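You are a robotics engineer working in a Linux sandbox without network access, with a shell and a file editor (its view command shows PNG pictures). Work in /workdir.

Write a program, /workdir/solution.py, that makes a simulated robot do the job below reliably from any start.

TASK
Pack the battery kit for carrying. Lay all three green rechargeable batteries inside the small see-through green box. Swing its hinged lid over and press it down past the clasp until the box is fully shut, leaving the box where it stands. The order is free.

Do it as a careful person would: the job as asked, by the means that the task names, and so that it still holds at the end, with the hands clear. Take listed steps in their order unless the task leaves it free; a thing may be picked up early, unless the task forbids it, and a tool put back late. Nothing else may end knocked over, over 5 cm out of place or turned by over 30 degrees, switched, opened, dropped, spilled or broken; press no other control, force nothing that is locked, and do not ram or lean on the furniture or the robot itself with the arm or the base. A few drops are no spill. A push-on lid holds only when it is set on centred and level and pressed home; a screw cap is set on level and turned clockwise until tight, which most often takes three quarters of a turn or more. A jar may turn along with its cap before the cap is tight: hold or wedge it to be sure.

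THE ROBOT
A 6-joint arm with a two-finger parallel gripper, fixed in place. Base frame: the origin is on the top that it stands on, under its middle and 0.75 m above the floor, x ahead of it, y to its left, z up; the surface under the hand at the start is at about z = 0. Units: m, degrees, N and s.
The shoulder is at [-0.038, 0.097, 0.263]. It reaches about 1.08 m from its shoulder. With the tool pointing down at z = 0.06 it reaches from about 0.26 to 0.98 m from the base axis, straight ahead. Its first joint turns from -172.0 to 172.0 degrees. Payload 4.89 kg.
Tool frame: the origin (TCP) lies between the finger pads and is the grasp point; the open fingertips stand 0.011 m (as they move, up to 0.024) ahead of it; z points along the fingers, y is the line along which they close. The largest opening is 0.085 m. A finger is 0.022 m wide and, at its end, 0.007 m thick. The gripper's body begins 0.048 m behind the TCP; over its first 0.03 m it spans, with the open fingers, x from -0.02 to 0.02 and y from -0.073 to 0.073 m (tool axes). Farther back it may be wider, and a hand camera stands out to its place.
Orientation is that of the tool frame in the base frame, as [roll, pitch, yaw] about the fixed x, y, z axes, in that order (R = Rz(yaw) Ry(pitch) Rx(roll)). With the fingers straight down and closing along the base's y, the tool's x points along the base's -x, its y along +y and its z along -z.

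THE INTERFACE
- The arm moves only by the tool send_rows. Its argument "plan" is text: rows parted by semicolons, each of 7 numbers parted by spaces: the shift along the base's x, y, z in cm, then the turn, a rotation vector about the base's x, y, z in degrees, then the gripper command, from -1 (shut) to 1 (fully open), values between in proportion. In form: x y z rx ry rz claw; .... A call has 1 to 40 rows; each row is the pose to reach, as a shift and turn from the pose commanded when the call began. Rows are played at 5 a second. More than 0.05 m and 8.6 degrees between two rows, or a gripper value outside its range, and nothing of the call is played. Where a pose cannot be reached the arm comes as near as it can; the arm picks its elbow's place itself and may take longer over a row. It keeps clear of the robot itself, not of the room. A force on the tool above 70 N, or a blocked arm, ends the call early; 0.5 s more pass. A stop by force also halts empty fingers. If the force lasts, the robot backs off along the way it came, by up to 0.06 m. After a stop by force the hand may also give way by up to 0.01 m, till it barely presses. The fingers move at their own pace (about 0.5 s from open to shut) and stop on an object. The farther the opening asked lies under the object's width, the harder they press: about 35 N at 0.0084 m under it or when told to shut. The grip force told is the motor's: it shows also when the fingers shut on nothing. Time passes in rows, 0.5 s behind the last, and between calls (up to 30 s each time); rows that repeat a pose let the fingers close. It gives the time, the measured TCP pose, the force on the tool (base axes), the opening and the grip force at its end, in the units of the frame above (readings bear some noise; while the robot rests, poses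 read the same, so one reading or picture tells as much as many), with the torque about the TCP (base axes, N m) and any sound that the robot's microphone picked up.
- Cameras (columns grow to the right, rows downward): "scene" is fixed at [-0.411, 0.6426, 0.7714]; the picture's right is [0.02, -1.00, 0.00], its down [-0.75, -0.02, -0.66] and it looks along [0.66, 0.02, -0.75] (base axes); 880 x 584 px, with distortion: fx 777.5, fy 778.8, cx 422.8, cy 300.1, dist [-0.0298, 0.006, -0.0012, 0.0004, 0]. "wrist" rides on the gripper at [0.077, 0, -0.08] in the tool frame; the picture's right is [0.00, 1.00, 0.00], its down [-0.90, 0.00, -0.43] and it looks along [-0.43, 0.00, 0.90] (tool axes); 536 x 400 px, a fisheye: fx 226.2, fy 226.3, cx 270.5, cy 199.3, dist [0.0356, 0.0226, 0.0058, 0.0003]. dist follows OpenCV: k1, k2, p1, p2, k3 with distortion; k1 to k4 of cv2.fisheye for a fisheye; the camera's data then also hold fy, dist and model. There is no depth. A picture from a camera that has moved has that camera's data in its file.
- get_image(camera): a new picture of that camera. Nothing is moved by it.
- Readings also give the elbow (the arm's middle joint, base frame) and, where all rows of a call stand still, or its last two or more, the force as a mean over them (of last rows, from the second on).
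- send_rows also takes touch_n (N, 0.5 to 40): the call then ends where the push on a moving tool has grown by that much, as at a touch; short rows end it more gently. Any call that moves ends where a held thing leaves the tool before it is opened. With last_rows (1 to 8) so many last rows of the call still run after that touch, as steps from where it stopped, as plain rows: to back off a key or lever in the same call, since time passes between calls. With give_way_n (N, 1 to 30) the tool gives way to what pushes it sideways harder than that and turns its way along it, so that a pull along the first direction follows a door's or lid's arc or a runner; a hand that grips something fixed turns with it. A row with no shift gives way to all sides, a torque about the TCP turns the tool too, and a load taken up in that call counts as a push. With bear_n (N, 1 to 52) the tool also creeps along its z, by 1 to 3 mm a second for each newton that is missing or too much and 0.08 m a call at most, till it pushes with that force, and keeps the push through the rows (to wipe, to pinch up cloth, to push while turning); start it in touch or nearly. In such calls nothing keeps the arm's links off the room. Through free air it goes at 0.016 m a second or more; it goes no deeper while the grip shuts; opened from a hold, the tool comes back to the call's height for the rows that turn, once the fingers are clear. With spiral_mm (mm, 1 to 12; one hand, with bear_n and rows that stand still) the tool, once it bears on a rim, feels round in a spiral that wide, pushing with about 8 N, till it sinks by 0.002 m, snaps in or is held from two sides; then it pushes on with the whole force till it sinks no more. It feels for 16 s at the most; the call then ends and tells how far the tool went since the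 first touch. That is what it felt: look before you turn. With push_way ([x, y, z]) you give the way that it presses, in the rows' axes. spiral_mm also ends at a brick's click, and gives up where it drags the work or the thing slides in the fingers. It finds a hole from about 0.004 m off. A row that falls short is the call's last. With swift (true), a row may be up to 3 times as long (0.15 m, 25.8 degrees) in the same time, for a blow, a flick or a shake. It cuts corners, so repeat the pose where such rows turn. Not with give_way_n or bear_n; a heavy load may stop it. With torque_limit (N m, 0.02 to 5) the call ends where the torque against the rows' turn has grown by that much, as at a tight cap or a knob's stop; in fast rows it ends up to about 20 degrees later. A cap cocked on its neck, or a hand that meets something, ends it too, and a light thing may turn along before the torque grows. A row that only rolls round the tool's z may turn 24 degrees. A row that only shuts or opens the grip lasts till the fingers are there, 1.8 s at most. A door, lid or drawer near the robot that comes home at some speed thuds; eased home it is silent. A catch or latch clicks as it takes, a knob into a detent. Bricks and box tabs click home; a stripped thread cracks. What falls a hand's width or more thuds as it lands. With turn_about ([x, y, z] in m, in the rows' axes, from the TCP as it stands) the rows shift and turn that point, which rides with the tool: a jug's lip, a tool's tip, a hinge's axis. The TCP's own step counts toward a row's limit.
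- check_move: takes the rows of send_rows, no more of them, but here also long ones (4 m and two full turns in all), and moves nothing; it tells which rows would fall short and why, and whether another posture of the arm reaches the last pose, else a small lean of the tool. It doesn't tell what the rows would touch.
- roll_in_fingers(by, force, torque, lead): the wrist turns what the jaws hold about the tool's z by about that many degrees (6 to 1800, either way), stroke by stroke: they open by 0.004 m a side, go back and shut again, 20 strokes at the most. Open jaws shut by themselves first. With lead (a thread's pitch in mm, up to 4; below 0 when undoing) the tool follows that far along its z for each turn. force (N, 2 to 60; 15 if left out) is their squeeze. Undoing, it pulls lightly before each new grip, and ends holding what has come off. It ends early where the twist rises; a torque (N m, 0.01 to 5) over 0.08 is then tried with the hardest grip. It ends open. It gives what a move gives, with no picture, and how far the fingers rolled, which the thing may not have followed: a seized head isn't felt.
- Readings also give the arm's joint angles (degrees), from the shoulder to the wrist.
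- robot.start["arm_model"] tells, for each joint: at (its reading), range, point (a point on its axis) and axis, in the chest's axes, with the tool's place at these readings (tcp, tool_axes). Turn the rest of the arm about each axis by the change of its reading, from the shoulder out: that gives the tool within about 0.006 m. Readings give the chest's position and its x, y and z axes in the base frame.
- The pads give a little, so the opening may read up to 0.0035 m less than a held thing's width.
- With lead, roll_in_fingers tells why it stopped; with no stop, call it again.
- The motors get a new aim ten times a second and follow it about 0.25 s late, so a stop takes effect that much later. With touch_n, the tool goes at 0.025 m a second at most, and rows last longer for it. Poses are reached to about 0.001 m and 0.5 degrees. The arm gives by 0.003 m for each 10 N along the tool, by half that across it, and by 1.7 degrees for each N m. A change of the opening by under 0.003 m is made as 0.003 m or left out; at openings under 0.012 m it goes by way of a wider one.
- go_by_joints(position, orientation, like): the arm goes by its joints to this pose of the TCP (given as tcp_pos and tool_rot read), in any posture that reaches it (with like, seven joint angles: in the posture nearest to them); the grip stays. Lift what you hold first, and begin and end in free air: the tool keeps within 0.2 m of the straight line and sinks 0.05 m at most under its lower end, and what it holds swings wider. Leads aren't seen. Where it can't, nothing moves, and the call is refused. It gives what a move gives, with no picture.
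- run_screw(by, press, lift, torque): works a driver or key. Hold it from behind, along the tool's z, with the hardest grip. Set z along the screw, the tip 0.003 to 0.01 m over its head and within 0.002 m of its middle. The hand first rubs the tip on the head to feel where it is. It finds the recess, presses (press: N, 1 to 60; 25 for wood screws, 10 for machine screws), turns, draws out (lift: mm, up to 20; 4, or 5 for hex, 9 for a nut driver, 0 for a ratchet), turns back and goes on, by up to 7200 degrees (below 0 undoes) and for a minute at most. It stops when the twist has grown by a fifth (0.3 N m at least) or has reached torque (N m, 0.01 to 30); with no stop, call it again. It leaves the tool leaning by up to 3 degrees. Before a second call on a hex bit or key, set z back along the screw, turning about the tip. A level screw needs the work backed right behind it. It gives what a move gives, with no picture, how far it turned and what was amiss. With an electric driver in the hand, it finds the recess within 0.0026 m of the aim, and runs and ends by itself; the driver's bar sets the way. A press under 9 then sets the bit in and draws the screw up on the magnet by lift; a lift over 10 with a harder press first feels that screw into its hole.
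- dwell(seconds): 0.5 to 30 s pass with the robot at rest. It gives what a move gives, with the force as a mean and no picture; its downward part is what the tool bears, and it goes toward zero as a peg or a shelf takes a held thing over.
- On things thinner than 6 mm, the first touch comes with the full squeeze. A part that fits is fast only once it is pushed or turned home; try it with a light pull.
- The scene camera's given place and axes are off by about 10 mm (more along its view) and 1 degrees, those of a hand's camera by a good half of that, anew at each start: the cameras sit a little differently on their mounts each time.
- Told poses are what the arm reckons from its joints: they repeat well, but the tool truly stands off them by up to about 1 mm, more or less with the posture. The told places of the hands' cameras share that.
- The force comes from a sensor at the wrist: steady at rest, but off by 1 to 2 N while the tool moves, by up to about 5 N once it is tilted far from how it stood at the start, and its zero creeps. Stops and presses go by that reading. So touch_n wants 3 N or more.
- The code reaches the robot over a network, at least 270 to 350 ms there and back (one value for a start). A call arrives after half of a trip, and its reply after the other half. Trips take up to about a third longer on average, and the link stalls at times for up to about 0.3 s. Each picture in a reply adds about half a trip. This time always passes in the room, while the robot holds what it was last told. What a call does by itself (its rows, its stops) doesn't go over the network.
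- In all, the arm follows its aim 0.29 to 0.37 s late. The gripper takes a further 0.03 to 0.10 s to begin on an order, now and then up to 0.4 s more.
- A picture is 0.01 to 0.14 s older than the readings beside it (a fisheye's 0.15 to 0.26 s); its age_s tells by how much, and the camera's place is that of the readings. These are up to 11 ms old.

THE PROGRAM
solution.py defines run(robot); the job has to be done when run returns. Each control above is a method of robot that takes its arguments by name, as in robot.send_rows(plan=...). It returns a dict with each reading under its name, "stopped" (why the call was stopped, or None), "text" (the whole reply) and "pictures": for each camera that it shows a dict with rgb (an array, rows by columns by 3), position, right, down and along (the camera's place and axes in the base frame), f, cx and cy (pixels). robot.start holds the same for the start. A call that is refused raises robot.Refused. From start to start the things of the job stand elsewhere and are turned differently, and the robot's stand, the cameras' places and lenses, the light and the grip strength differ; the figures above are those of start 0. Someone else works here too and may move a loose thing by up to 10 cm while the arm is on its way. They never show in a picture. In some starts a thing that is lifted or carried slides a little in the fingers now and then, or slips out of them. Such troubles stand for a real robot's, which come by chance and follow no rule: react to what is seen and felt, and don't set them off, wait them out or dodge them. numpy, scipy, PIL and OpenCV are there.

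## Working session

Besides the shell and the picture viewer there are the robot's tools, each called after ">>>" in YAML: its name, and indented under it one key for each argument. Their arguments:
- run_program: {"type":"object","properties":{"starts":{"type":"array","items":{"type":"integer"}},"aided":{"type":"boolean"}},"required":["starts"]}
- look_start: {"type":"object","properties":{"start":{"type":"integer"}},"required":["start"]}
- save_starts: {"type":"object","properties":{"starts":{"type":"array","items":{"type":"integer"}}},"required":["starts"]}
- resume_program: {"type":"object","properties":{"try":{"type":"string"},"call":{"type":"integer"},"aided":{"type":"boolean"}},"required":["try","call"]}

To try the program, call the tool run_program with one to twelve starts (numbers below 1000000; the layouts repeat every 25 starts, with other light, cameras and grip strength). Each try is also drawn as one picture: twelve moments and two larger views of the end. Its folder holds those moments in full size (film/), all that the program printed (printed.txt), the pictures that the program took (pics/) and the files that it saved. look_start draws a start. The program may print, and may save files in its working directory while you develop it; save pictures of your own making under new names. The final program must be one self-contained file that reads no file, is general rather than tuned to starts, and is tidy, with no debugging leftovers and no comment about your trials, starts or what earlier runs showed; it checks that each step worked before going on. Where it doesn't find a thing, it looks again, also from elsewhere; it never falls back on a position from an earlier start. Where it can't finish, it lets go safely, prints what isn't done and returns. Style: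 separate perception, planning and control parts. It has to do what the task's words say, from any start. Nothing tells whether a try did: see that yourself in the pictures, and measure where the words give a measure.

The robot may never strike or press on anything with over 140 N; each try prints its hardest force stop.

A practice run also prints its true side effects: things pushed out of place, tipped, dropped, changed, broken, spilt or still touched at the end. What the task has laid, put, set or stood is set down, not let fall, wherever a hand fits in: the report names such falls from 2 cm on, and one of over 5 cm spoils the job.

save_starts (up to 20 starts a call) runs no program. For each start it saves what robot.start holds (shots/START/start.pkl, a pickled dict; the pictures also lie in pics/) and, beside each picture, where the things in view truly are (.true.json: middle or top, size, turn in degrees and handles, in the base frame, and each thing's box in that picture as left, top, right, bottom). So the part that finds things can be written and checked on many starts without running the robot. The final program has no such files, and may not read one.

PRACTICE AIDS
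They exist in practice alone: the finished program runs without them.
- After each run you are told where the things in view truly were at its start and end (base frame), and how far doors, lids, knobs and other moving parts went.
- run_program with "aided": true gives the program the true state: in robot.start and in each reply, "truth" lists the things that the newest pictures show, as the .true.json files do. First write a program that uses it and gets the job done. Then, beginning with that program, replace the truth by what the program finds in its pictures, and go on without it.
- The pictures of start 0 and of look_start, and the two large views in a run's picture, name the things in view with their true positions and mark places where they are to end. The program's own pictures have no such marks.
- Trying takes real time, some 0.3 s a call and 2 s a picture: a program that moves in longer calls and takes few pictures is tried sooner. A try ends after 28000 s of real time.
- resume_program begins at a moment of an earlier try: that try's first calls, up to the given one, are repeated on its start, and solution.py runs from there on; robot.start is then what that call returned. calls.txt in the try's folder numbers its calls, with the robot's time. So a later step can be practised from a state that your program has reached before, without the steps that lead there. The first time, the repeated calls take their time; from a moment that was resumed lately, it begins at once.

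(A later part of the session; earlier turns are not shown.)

View /workdir/out/m0.png

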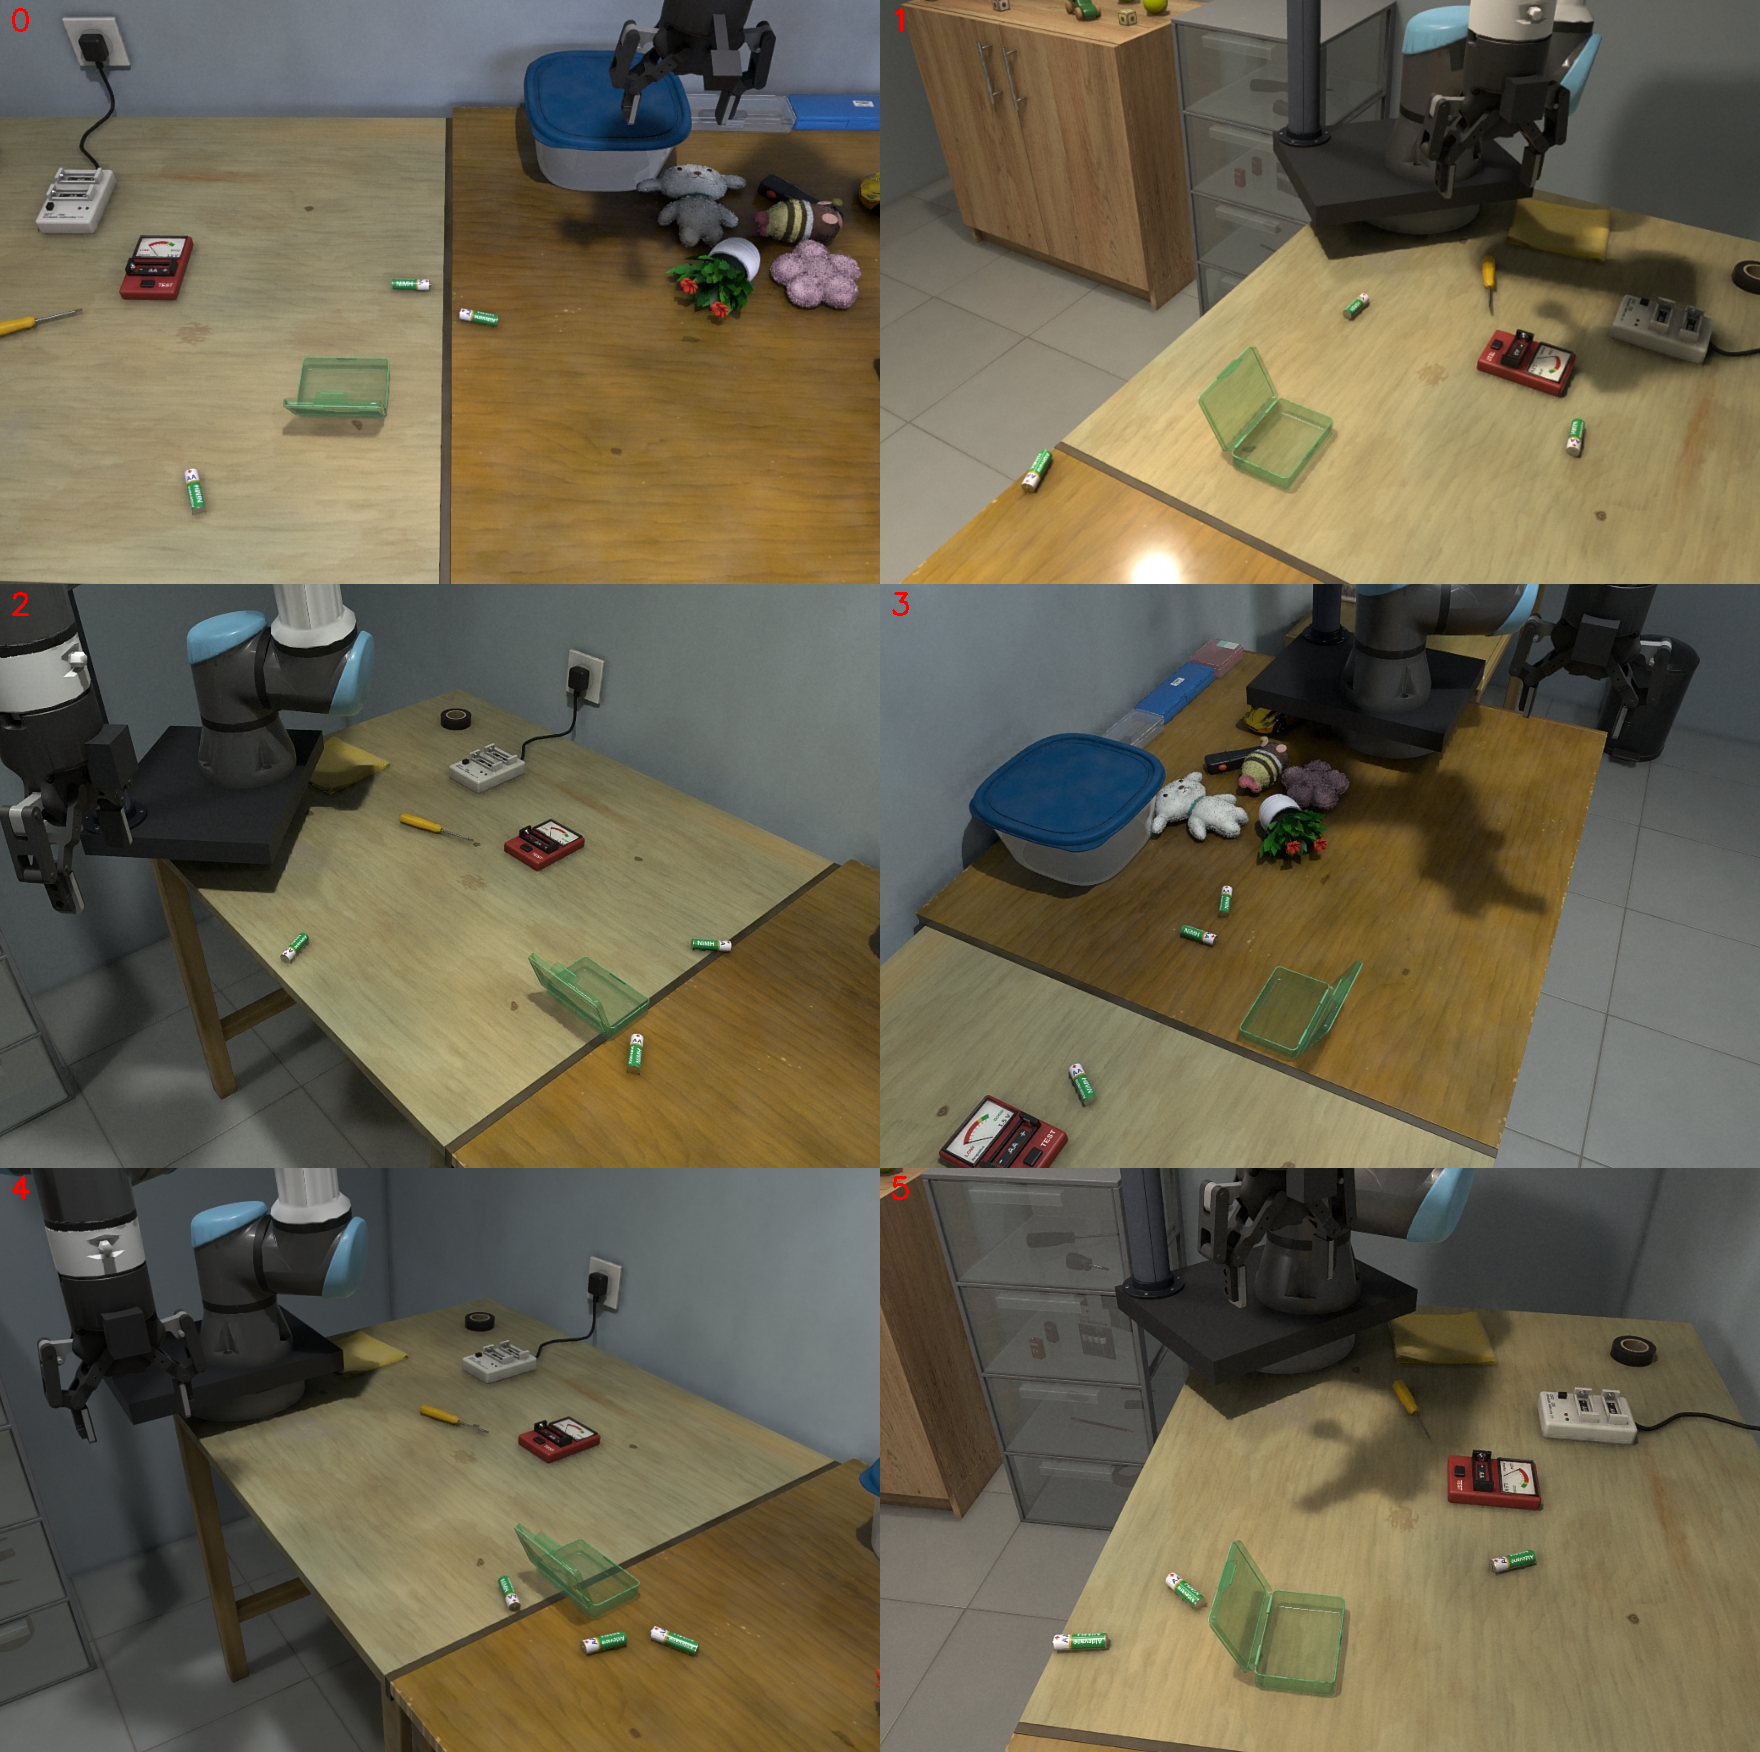

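View /workdir/out/m1.png

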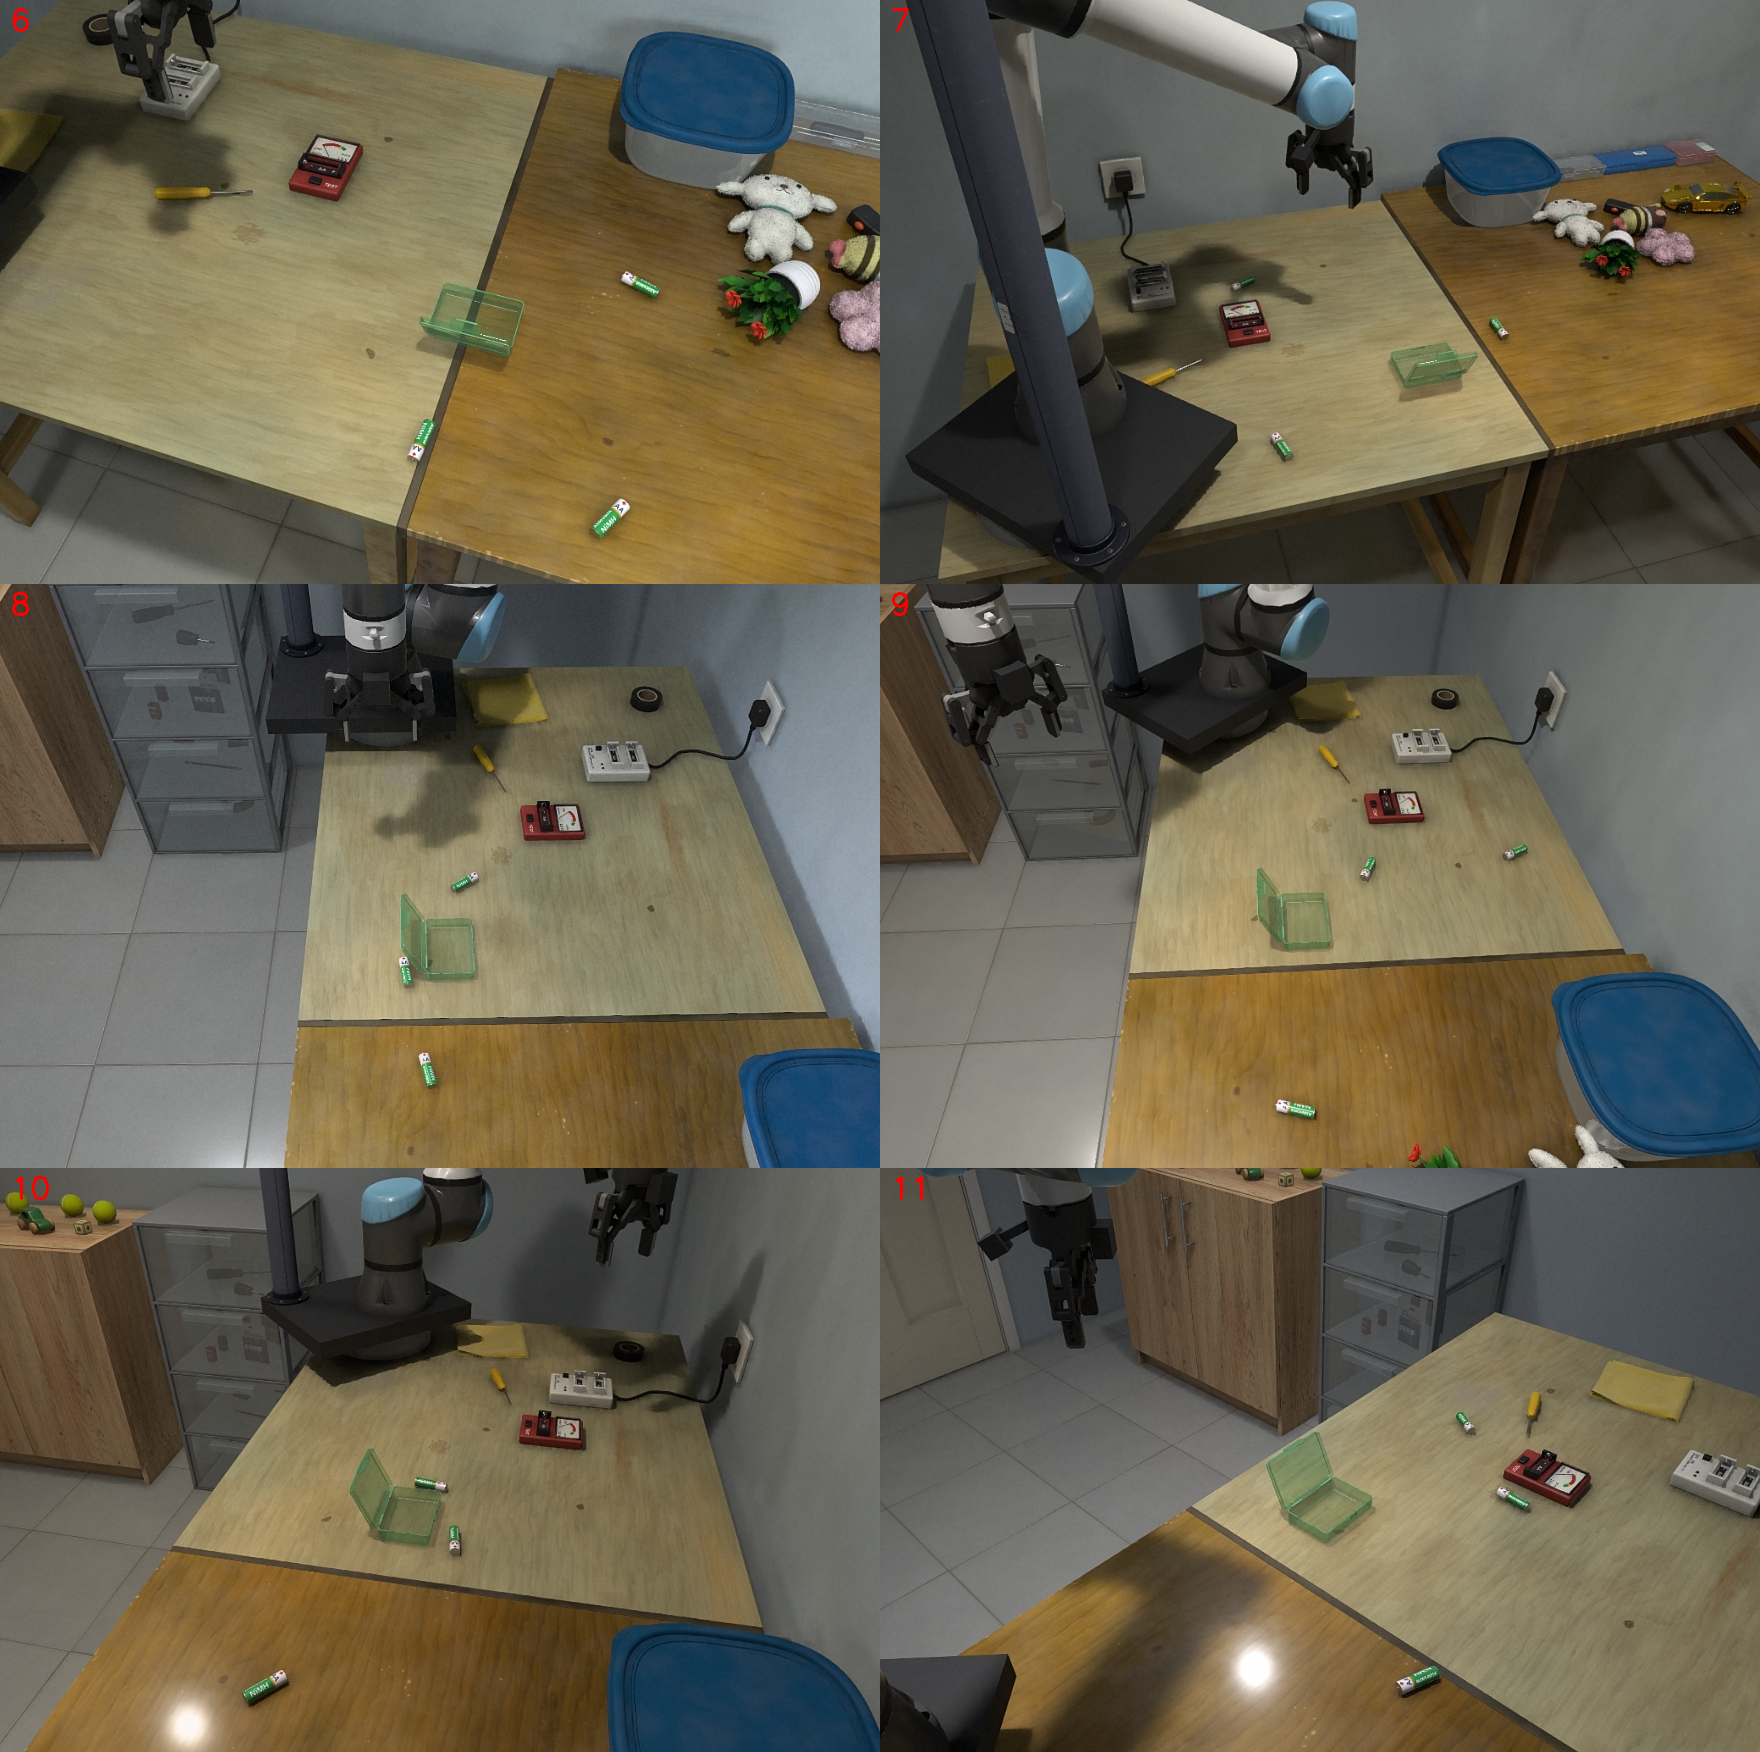

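View /workdir/out/m2.png

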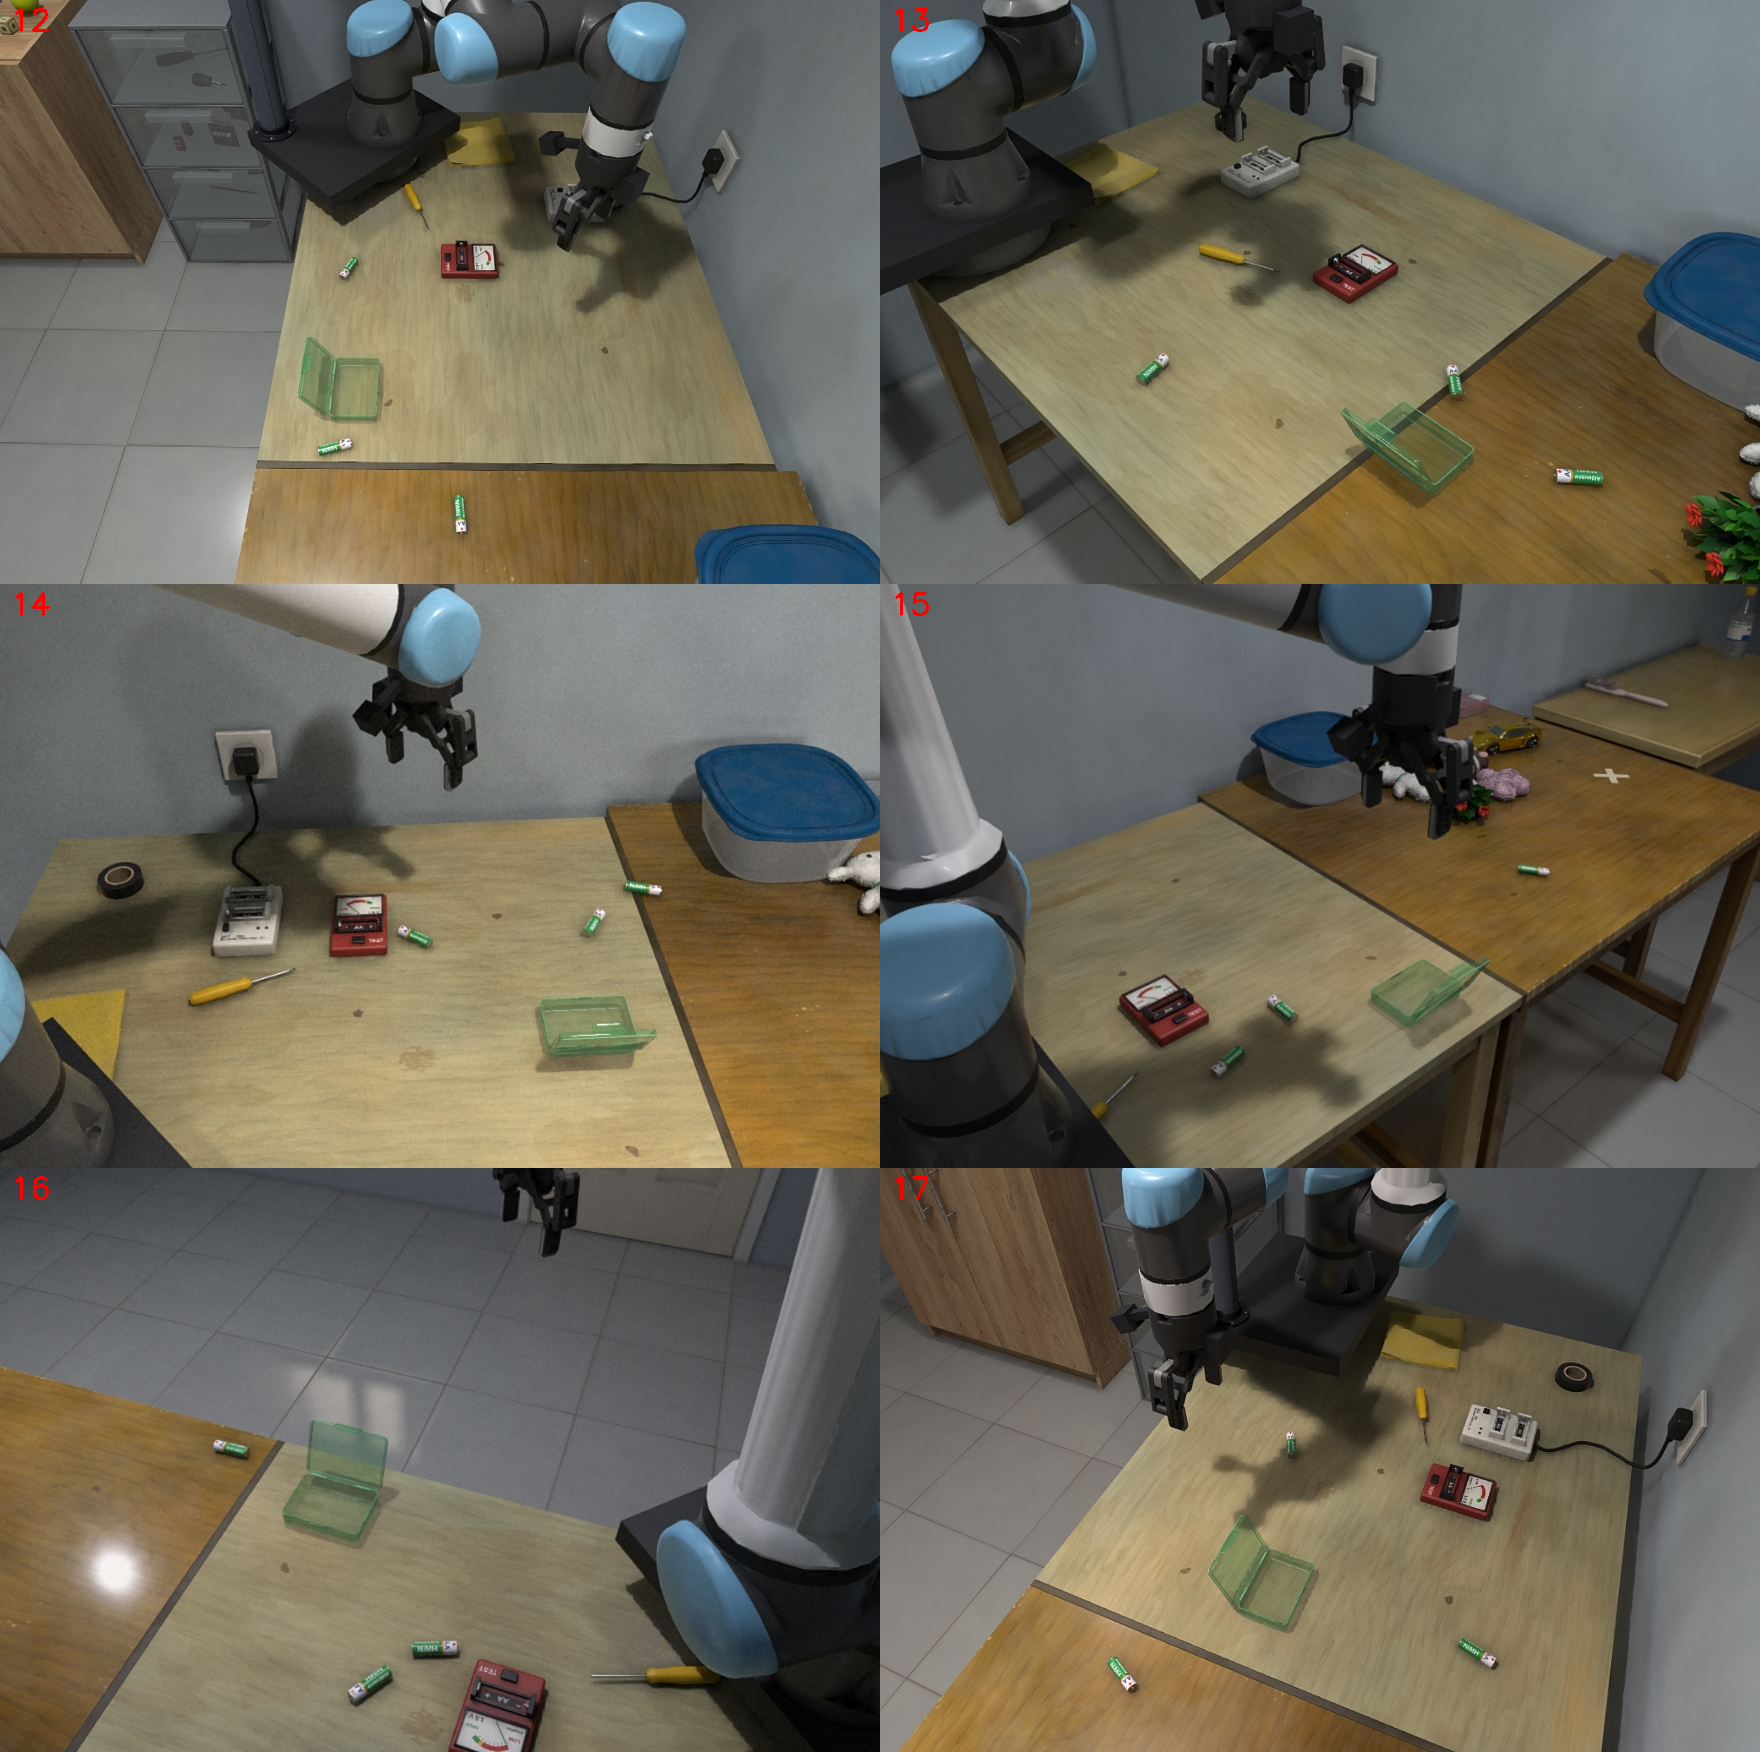

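View /workdir/out/m3.png

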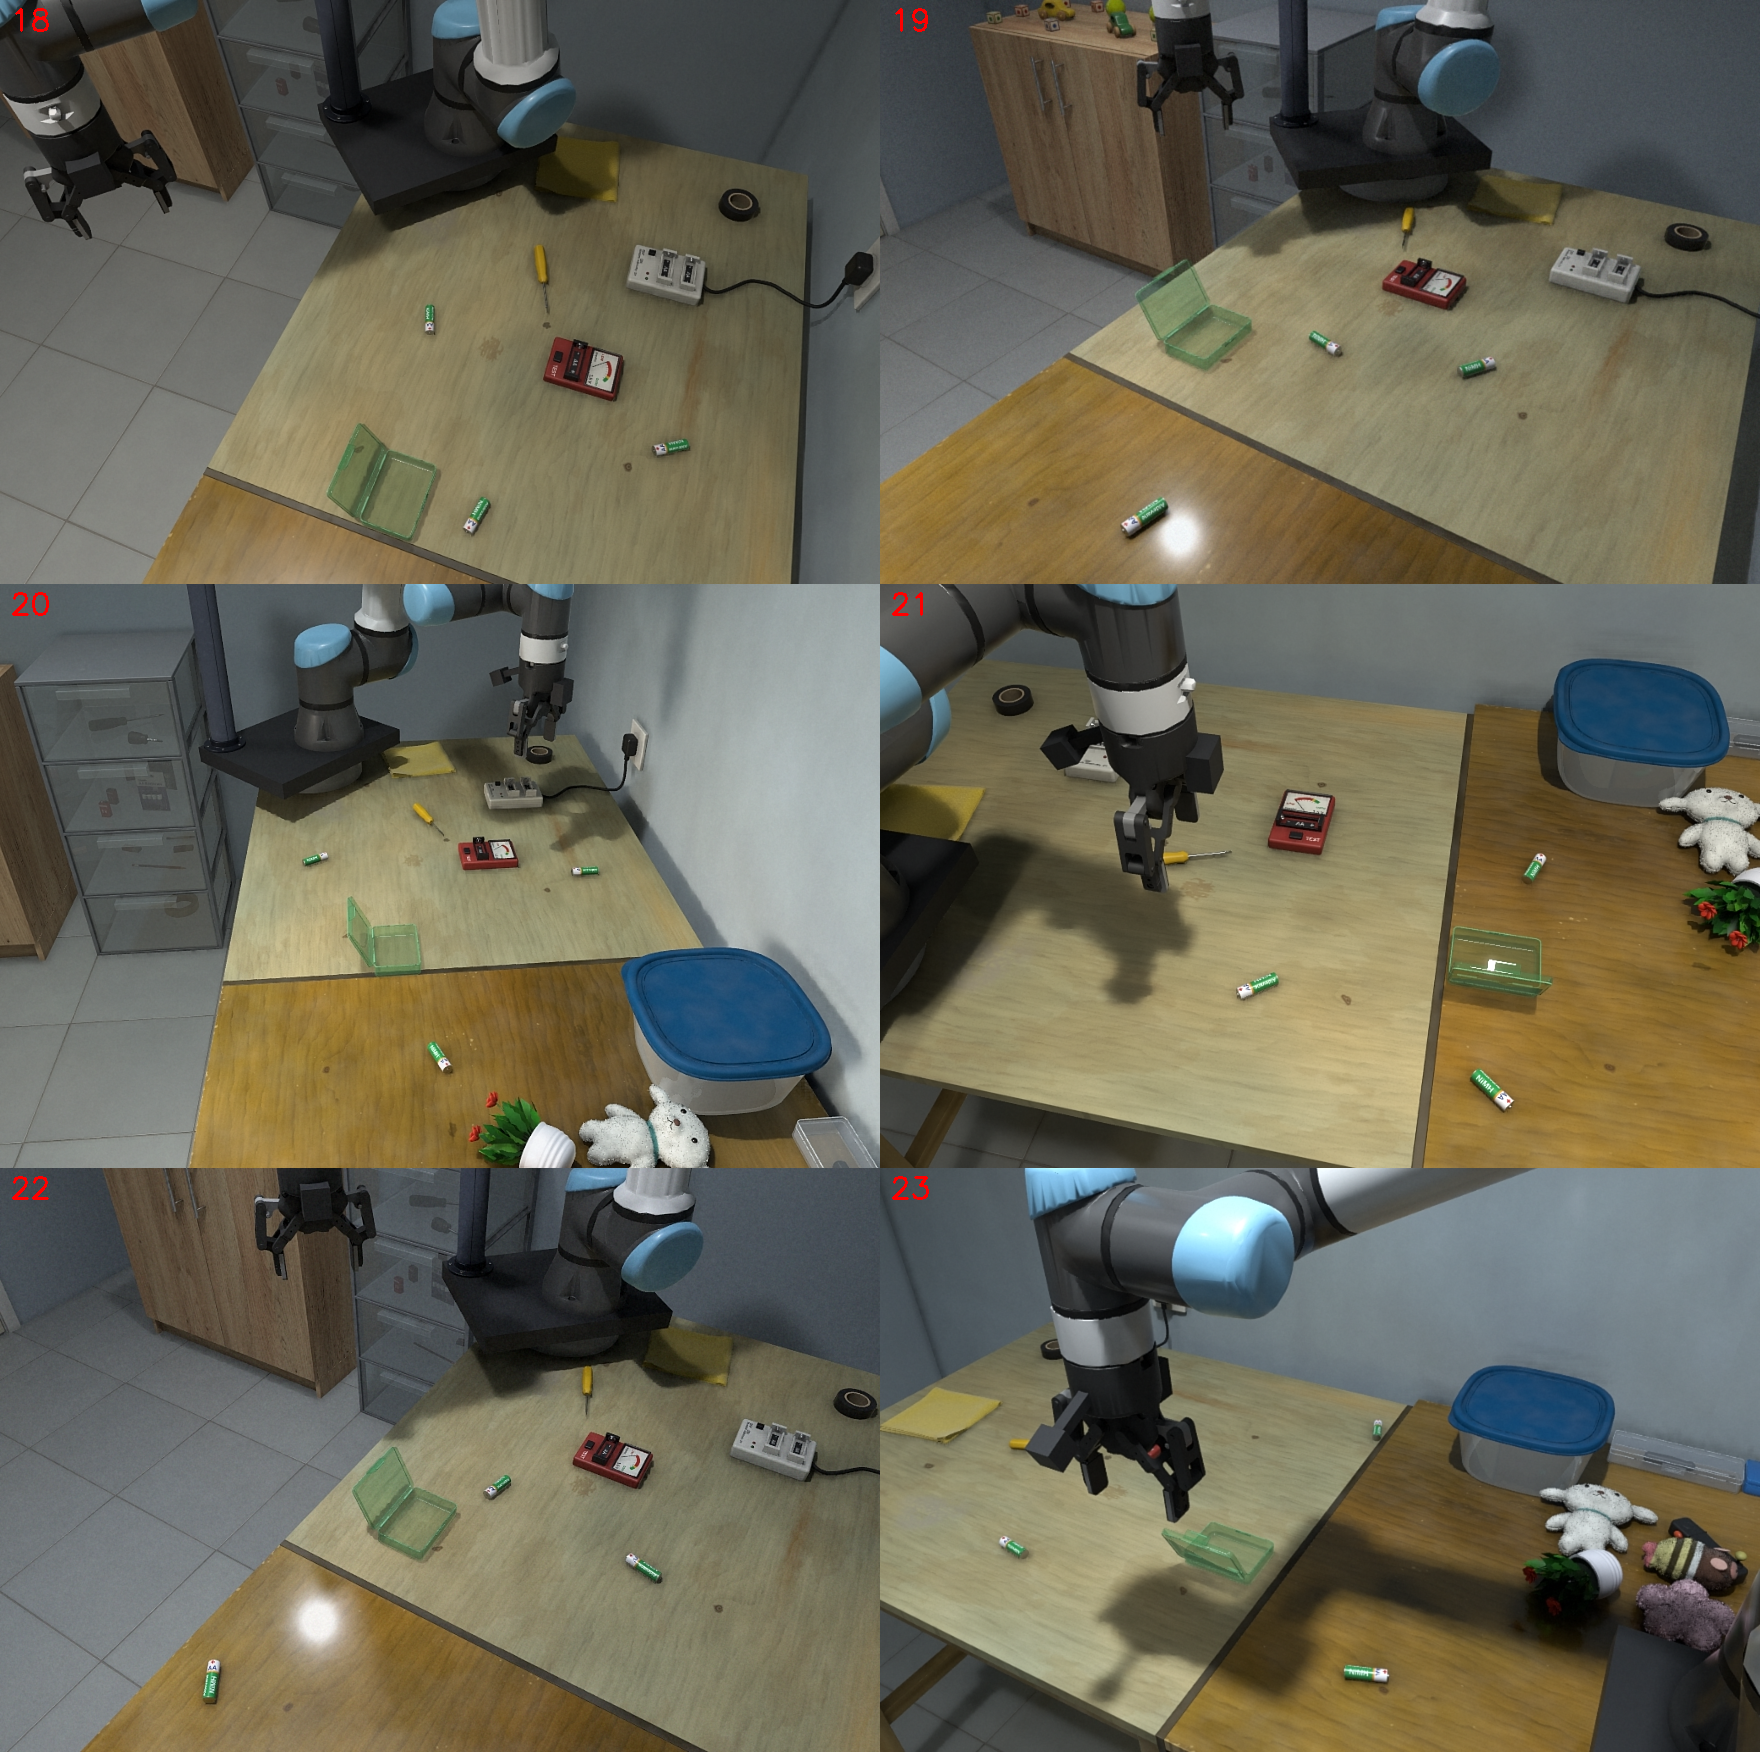

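```bash
cd /workdir; cat > dev/lay.py <<'E'
import pickle,json,numpy as np
names=set()
for s in range(25):
    T=json.load(open(f'shots/{s}/pics/000_scene.true.json'))['things']
    names|={t['name'] for t in T}
    box=[t for t in T if t['name']=='green box' and 'top' in t][0]
    lid=[t for t in T if t['name']=='green box lid'][0]
    c=np.array(box['top'][:2]); p=np.array(lid['pivot'][:2]); f=(c-p)/np.linalg.norm(c-p); u=np.array([f[1],-f[0]])
    out=f"{s:2d} box {c} r={np.linalg.norm(c):.2f} az={np.degrees(np.arctan2(c[1],c[0])):.0f} front={np.degrees(np.arctan2(f[1],f[0])):.0f} lid={lid['now']} |"
    for t in T:
        if t['name']=='rechargeable battery':
            b=np.array(t['centre'][:2]); out+=f" r={np.linalg.norm(b):.2f} ({(b-c)@u:.3f},{(b-c)@f:.3f},z{t['centre'][2]})"
    print(out)
print(names)
E
python3 dev/lay.py
```

```text
 0 box [0.114 0.75 ] r=0.76 az=81 front=0 lid=115.0 | r=0.73 (0.072,0.166,z0.007) r=0.63 (0.159,0.112,z0.007) r=0.90 (-0.149,-0.133,z0.007)
 1 box [ 0.499 -0.35 ] r=0.61 az=-35 front=44 lid=115.0 | r=0.77 (0.168,-0.206,z0.007) r=0.57 (-0.178,0.272,z0.007) r=0.33 (-0.273,-0.054,z0.007)
 2 box [ 0.586 -0.373] r=0.69 az=-32 front=45 lid=115.0 | r=0.77 (0.083,-0.031,z0.007) r=0.79 (0.030,0.189,z0.007) r=0.37 (-0.314,-0.232,z0.007)
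 3 box [0.667 0.1  ] r=0.67 az=9 front=-90 lid=115.0 | r=0.54 (0.134,0.154,z0.007) r=0.60 (0.065,0.155,z0.007) r=0.85 (-0.177,0.162,z0.007)
 4 box [0.721 0.15 ] r=0.74 az=12 front=90 lid=115.0 | r=0.81 (0.087,-0.055,z0.007) r=0.86 (0.126,0.010,z0.007) r=0.69 (-0.031,-0.090,z0.007)
 5 box [ 0.504 -0.345] r=0.61 az=-34 front=44 lid=115.0 | r=0.63 (0.030,-0.207,z0.007) r=0.56 (-0.144,0.201,z0.007) r=0.55 (-0.049,-0.128,z0.007)
 6 box [0.727 0.15 ] r=0.74 az=12 front=90 lid=115.0 | r=0.93 (0.197,-0.198,z0.007) r=0.95 (0.185,0.118,z0.007) r=0.71 (-0.016,-0.173,z0.007)
 7 box [ 0.489 -0.359] r=0.61 az=-36 front=45 lid=115.0 | r=0.78 (0.163,0.062,z0.007) r=0.53 (-0.250,0.311,z0.007) r=0.33 (-0.272,-0.109,z0.007)
 8 box [0.6   0.103] r=0.61 az=10 front=90 lid=115.0 | r=0.80 (0.199,-0.037,z0.007) r=0.48 (-0.137,0.030,z0.007) r=0.64 (0.038,-0.067,z0.007)
 9 box [ 0.556 -0.344] r=0.65 az=-32 front=46 lid=115.0 | r=0.95 (0.303,-0.040,z0.007) r=0.73 (-0.130,0.391,z0.007) r=0.59 (-0.110,0.120,z0.007)
10 box [ 0.559 -0.289] r=0.63 az=-27 front=45 lid=115.0 | r=0.92 (0.313,-0.097,z0.007) r=0.69 (0.037,0.069,z0.007) r=0.56 (-0.083,0.016,z0.007)
11 box [0.489 0.43 ] r=0.65 az=41 front=-45 lid=115.0 | r=0.57 (0.153,0.248,z0.007) r=0.87 (-0.193,0.176,z0.007) r=0.97 (-0.319,0.023,z0.007)
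12 box [ 0.438 -0.411] r=0.60 az=-43 front=44 lid=115.0 | r=0.69 (0.094,-0.022,z0.007) r=0.81 (0.187,0.163,z0.007) r=0.35 (-0.251,-0.039,z0.007)
13 box [0.758 0.15 ] r=0.77 az=11 front=90 lid=115.0 | r=0.94 (0.145,0.094,z0.007) r=0.77 (-0.036,0.115,z0.007) r=0.45 (-0.311,-0.134,z0.007)
14 box [ 0.584 -0.264] r=0.64 az=-24 front=46 lid=115.0 | r=0.87 (0.134,0.239,z0.007) r=0.76 (0.049,0.175,z0.007) r=0.56 (-0.193,0.169,z0.007)
15 box [ 0.6   -0.031] r=0.60 az=-3 front=90 lid=115.0 | r=0.98 (0.383,0.090,z0.007) r=0.45 (-0.151,0.093,z0.007) r=0.34 (-0.261,0.062,z0.007)
16 box [ 0.407 -0.441] r=0.60 az=-47 front=46 lid=115.0 | r=0.78 (0.172,-0.056,z0.007) r=0.50 (-0.130,0.204,z0.007) r=0.43 (-0.182,0.143,z0.007)
17 box [ 0.207 -0.6  ] r=0.63 az=-71 front=0 lid=115.0 | r=0.79 (0.187,-0.131,z0.007) r=0.76 (-0.016,0.277,z0.007) r=0.36 (-0.261,-0.092,z0.007)
18 box [ 0.574 -0.362] r=0.68 az=-32 front=45 lid=115.0 | r=0.70 (-0.008,0.105,z0.007) r=0.68 (-0.187,0.330,z0.007) r=0.40 (-0.276,-0.056,z0.007)
19 box [ 0.445 -0.403] r=0.60 az=-42 front=46 lid=115.0 | r=0.88 (0.267,0.123,z0.007) r=0.59 (-0.124,0.328,z0.007) r=0.55 (-0.069,0.139,z0.007)
20 box [ 0.584 -0.372] r=0.69 az=-32 front=45 lid=115.0 | r=0.93 (0.230,0.046,z0.007) r=0.70 (-0.202,0.360,z0.007) r=0.39 (-0.288,-0.136,z0.007)
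21 box [0.779 0.15 ] r=0.79 az=11 front=90 lid=115.0 | r=0.79 (0.007,-0.163,z0.007) r=0.88 (0.044,0.165,z0.007) r=0.52 (-0.264,-0.086,z0.007)
22 box [ 0.445 -0.404] r=0.60 az=-42 front=44 lid=115.0 | r=0.93 (0.332,-0.075,z0.007) r=0.60 (-0.098,0.295,z0.007) r=0.48 (-0.126,0.059,z0.007)
23 box [0.15  0.609] r=0.63 az=76 front=0 lid=115.0 | r=0.37 (0.243,-0.101,z0.007) r=0.77 (0.060,0.384,z0.007) r=0.89 (-0.277,-0.121,z0.007)
24 box [ 0.564 -0.285] r=0.63 az=-27 front=44 lid=115.0 | r=0.83 (0.189,0.069,z0.007) r=0.70 (0.009,0.145,z0.007) r=0.39 (-0.205,-0.191,z0.007)
{'rechargeable battery', 'tester spring', 'screwdriver', 'battery charger plug', 'storage tub', 'insulating tape', 'plush flower', 'battery charger cord', 'charger switch', 'striped plush pig', 'artificial plant', 'battery tester', 'back charger spring', 'battery charger', 'green box lid', 'remote control', 'tub lid', 'drive stick', 'light button', 'green box', 'front charger spring', 'plush puppy', 'test button'}
```

```bash
cd /workdir; cat > dev/explib.py <<'E'
import numpy as np, pickle, time
from scipy.spatial.transform import Rotation as Rot

def down_R(xdir_deg):
    a=np.radians(xdir_deg); x=np.array([np.cos(a),np.sin(a),0]); z=np.array([0,0,-1.]); return np.c_[x,np.cross(z,x),z]

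class Arm:
    def __init__(s,robot):
        s.r=robot; s.last=robot.start; s.grip=1.0; s.n=0; s.truth=robot.start.get('truth')
    @property
    def p(s): return np.array(s.last['tcp_pos'])
    @property
    def R(s): return Rot.from_euler('xyz',s.last['tool_rot'],degrees=True).as_matrix()
    def log(s,tag):
        L=s.last
        print(tag,'t',L['t'],L['tcp_pos'],L['tool_rot'],'F',L['contact_force'],'w',L['gripper_width'],L['finger_force'],'stop',L['stopped'],'pics',list(L.get('pictures',{})), 'j',L['joint angles'])
    def path(s,poses,tag='',**kw):
        p0,R0=s.p,s.R
        rows=[]
        for p,R,g in poses:
            rv=Rot.from_matrix(R@R0.T).as_rotvec(degrees=True)
            rows.append(' '.join(f'{v:.3f}' for v in [*((p-p0)*100),*rv,g]))
        s.last=s.r.send_rows(plan='; '.join(rows),**kw); s.grip=poses[-1][2]; s.log(tag)
        return s.last
    def go(s,p,R=None,grip=None,step=0.04,tag='',hold=1,**kw):
        p=np.array(p,float); p0,R0=s.p,s.R
        R=R0 if R is None else R
        g=s.grip if grip is None else grip
        rv=Rot.from_matrix(R@R0.T).as_rotvec()
        n=max(1,int(np.ceil(max(np.linalg.norm(p-p0)/step,np.degrees(np.linalg.norm(rv))/8))))
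        poses=[(p0+(p-p0)*k/n,Rot.from_rotvec(rv*k/n).as_matrix()@R0,g) for k in range(1,n+1)]
        return s.path(poses+[poses[-1]]*hold,tag,**kw)
    def snap(s,cam,tag):
        r=s.r.get_image(camera=cam)
        if 'truth' in r: s.truth=r['truth']
        pickle.dump(r,open(f'{s.n:02d}_{tag}_{cam}.pkl','wb')); s.n+=1
        return r
def things(T):
    T=T['things'] if isinstance(T,dict) else T
    return T
E
cat dev/explib.py > solution.py; cat >> solution.py <<'E'

def run(robot):
    a=Arm(robot)
    T=things(a.truth)
    box=[t for t in T if t['name']=='green box' and 'top' in t][0]
    c=np.array(box['top']); c[2]=0
    fa=box['yaw']-90; f=np.array([np.cos(np.radians(fa)),np.sin(np.radians(fa)),0]); u=np.array([f[1],-f[0],0]); Z=np.array([0,0,1.])
    bats=[t for t in T if t['name']=='rechargeable battery'][:3]
    Rb=down_R(fa)
    a.go(c+Z*0.2,Rb,tag='over box'); print(a.last['text'])
    r=a.snap('wrist','box20'); print(r['text'], r.keys()); a.snap('scene','box20')
    a.go(c+Z*0.12,Rb,tag='over box'); a.snap('wrist','box12')
    a.go(c+Z*0.07,Rb,tag='over box'); a.snap('wrist','box07');a.snap('scene','box07')
    a.go(c+Z*0.14,Rb)
    for b,slot in zip(bats,(-0.027,0,0.027)):
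        bc=np.array(b['centre']); bc[2]=0
        az=np.degrees(np.arctan2(bc[1],bc[0]))
        yaw=b['yaw']
        if np.cos(np.radians(yaw-az))>0: yaw+=180
        R=down_R(yaw)
        a.go(bc+Z*0.14,R,grip=-0.1,tag='over bat'); a.snap('wrist','bat14')
        a.go(bc+Z*0.06,R,tag='over bat'); a.snap('wrist','bat06')
        a.go(bc+Z*0.026,R,tag='down',step=0.01,touch_n=5)
        a.go(a.p,R,grip=-1,tag='close',hold=2); a.snap('wrist','held0')
        a.go(bc+Z*0.14,R,tag='lift'); a.snap('wrist','held')
        a.go(c+u*slot+Z*0.14,Rb,tag='carry')
        a.go(c+u*slot+Z*0.06,Rb,tag='carry'); a.snap('wrist','abovebox')
        a.go(c+u*slot+Z*0.024,Rb,tag='set',step=0.005,touch_n=4); print(a.last['text'])
        a.go(a.p+Z*0.0005,Rb,grip=-0.55,tag='open',hold=2); a.snap('wrist','released'); a.snap('scene','released')
        a.go(c+u*slot+Z*0.08,Rb,tag='up',step=0.015); a.snap('wrist','after')
        print([t for t in things(a.truth) if 'green' in t['name'] or 'recharg' in t['name']])
        a.go(c+u*slot+Z*0.14,Rb,tag='up')
    # lid
    a.go(c-f*0.095+Z*0.14,Rb,grip=-1,tag='behind')
    a.go(c-f*0.095+Z*0.10,Rb,tag='behind'); a.snap('wrist','behind'); a.snap('scene','behind')
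    for v in (-0.07,-0.055,-0.04,-0.025,-0.01,0.005):
        a.go(c+f*v+Z*0.10,Rb,step=0.004,tag='push'); a.snap('wrist','push')
        print([(t.get('now'),t['centre']) for t in things(a.truth) if 'lid' in t['name'] and 'green' in t['name']])
    a.snap('scene','pushed')
    a.go(c+f*0.025+Z*0.10,Rb,step=0.004,tag='push'); a.snap('wrist','push')
    a.go(c+f*0.025+Z*0.04,Rb,step=0.004,tag='touch',touch_n=3); print(a.last['text']); a.snap('wrist','touch')
    print([(t.get('now'),t['centre']) for t in things(a.truth) if 'lid' in t['name'] and 'green' in t['name']])
    for k in range(6):
        a.path([(a.p-Z*0.0015,a.R,-1)]*3,tag='press'); print(a.last['text'].splitlines()[-3:])
        a.snap('wrist','press')
        print([(t.get('now'),t['centre']) for t in things(a.truth) if 'lid' in t['name'] and 'green' in t['name']])
        if a.last['contact_force'][2]>30: break
    a.go(c+Z*0.12,Rb,tag='up'); a.snap('wrist','end'); a.snap('scene','end')
E
```

```text
(no output)
```

>>> run_program:
  starts: [0]
  aided: true

```text
start 0: the program crashed; ended at 24 s after 22 calls; force stops 0; side effects: none; picture: runs/003_start0/film.png
truly, at the start (base frame, m): rechargeable battery middle [0.28, 0.678, 0.007], turned -91.0 degrees; green box top [0.114, 0.75, 0.002], turned 90.0 degrees; rechargeable battery middle [0.226, 0.591, 0.007], turned 77.0 degrees; rechargeable battery middle [-0.019, 0.899, 0.007], turned 23.0 degrees; green box lid middle [0.056, 0.75, 0.055], turned to 115.0 degrees (shut 0.0, open 115.0); artificial plant middle [0.283, 0.284, 0.031], turned -129.0 degrees; plush puppy middle [0.44, 0.281, 0.018]; tub lid middle [0.559, 0.405, 0.105], turned -90.0 degrees; plush flower middle [0.292, 0.151, 0.018]; striped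 plush pig middle [0.384, 0.149, 0.026]; storage tub middle [0.559, 0.405, 0.052], turned -90.0 degrees; light button middle [0.454, 0.168, 0.014], slid to -0.0 (shut 0.0, open 0.003); drive stick middle [0.412, 0.096, 0.037], turned to -0.0 degrees (shut 0.0, open 25.0); remote control middle [0.441, 0.129, 0.012], turned -136.0 degrees
truly, at the end (base frame, m): rechargeable battery middle [0.28, 0.678, 0.007], turned -91.0 degrees; green box top [0.114, 0.75, 0.002], turned 90.0 degrees; rechargeable battery middle [0.226, 0.591, 0.007], turned 77.0 degrees; rechargeable battery middle [-0.019, 0.899, 0.007], turned 23.0 degrees; green box lid middle [0.056, 0.75, 0.055], turned to 115.0 degrees (shut 0.0, open 115.0); green box middle [0.115, 0.75, 0.011], turned 90.0 degrees; artificial plant middle [0.283, 0.284, 0.031], turned -129.0 degrees; tub lid middle [0.559, 0.405, 0.105], turned -90.0 degrees
truly, parts that move: green box lid turns from 0 (shut) to 115 (open) degrees: 115 at the start, 115 to 115 on the way, 115 at the end; light button slides from 0 (shut) to 3 (open) mm: -0 at the start, -0 to -0 on the way, -0 at the end; drive stick turns from 0 (shut) to 25 (open) degrees: -0 at the start, -0 to -0 on the way, -0 at the end
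9.5, -0.3, 71.4] F [-0.2, -0.3, 0.1] w 0.0853 0.1 stop None pics [] j [66.7, 22.1, 0.0, 95.4, 117.7, 89.5, 175.3]
over box t 8.0 [0.1767, 0.6136, 0.2331] [-179.1, -0.1, 71.4] F [-0.2, -0.1, -0.2] w 0.0853 0.0 stop None pics [] j [66.5, 22.3, 0.0, 95.2, 117.5, 89.1, 175.1]
 t 10.3 [0.1766, 0.6137, 0.2331] [-179.0, -0.1, 71.4] F [-0.3, 0.0, 0.1] w 0.0853 0.1 stop None pics [] j [66.5, 22.3, 0.0, 95.2, 117.5, 89.0, 175.1]
over bat t 12.2 [0.1783, 0.6137, 0.2321] [-179.1, -0.1, 70.8] F [-0.4, 0.3, 0.0] w 0.0389 0.1 stop None pics [] j [66.3, 22.4, 0.0, 95.2, 117.7, 89.0, 175.5]
over bat t 13.9 [0.1794, 0.6137, 0.2321] [-179.0, -0.1, 70.8] F [0.3, -0.2, -0.1] w 0.0389 0.1 stop None pics [] j [66.2, 22.4, 0.0, 95.2, 117.6, 89.0, 175.5]
down t 15.7 [0.1815, 0.6138, 0.2303] [-178.6, 0.1, 70.8] F [-0.9, 0.3, 0.2] w 0.0389 0.2 stop None pics [] j [65.9, 22.6, 0.0, 95.1, 117.6, 88.6, 175.1]
close t 17.6 [0.1815, 0.6137, 0.2302] [-178.6, 0.1, 70.3] F [-0.5, 0.3, -0.2] w 0.0 28.1 stop None pics [] j [65.9, 22.6, 0.0, 95.1, 117.6, 88.6, 175.6]
lift t 19.4 [0.1825, 0.6128, 0.2302] [-178.6, 0.1, 70.3] F [-0.6, 0.4, 0.1] w 0.0 28.2 stop None pics [] j [65.7, 22.5, 0.0, 95.3, 117.7, 88.6, 175.5]
carry t 21.1 [0.1834, 0.6138, 0.2301] [-178.0, -0.2, 70.3] F [-0.4, -0.2, -0.1] w 0.0 28.2 stop None pics [] j [65.5, 22.6, 0.0, 95.3, 117.9, 88.0, 175.2]
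carry t 22.4 [0.1842, 0.6146, 0.2279] [-178.1, -0.1, 70.3] F [-0.5, 0.4, 0.3] w 0.0 28.3 stop None pics [] j [65.5, 22.9, 0.0, 95.2, 118.1, 88.1, 175.2]
Traceback (most recent call last):
  File "solution.py", line 68, in run
    a.go(c+u*slot+Z*0.024,Rb,tag='set',step=0.005,touch_n=4); print(a.last['text'])
    ~~~~^^^^^^^^^^^^^^^^^^^^^^^^^^^^^^^^^^^^^^^^^^^^^^^^^^^^
  File "solution.py", line 32, in go
    return s.path(poses+[poses[-1]]*hold,tag,**kw)
           ~~~~~~^^^^^^^^^^^^^^^^^^^^^^^^^^^^^^^^^
  File "solution.py", line 23, in path
    s.last=s.r.send_rows(plan='; '.join(rows),**kw); s.grip=poses[-1][2]; s.log(tag)
           ~~~~~~~~~~~~~^^^^^^^^^^^^^^^^^^^^^^^^^^^
Refused: the rows must be a list of 1 to 40 entries
```

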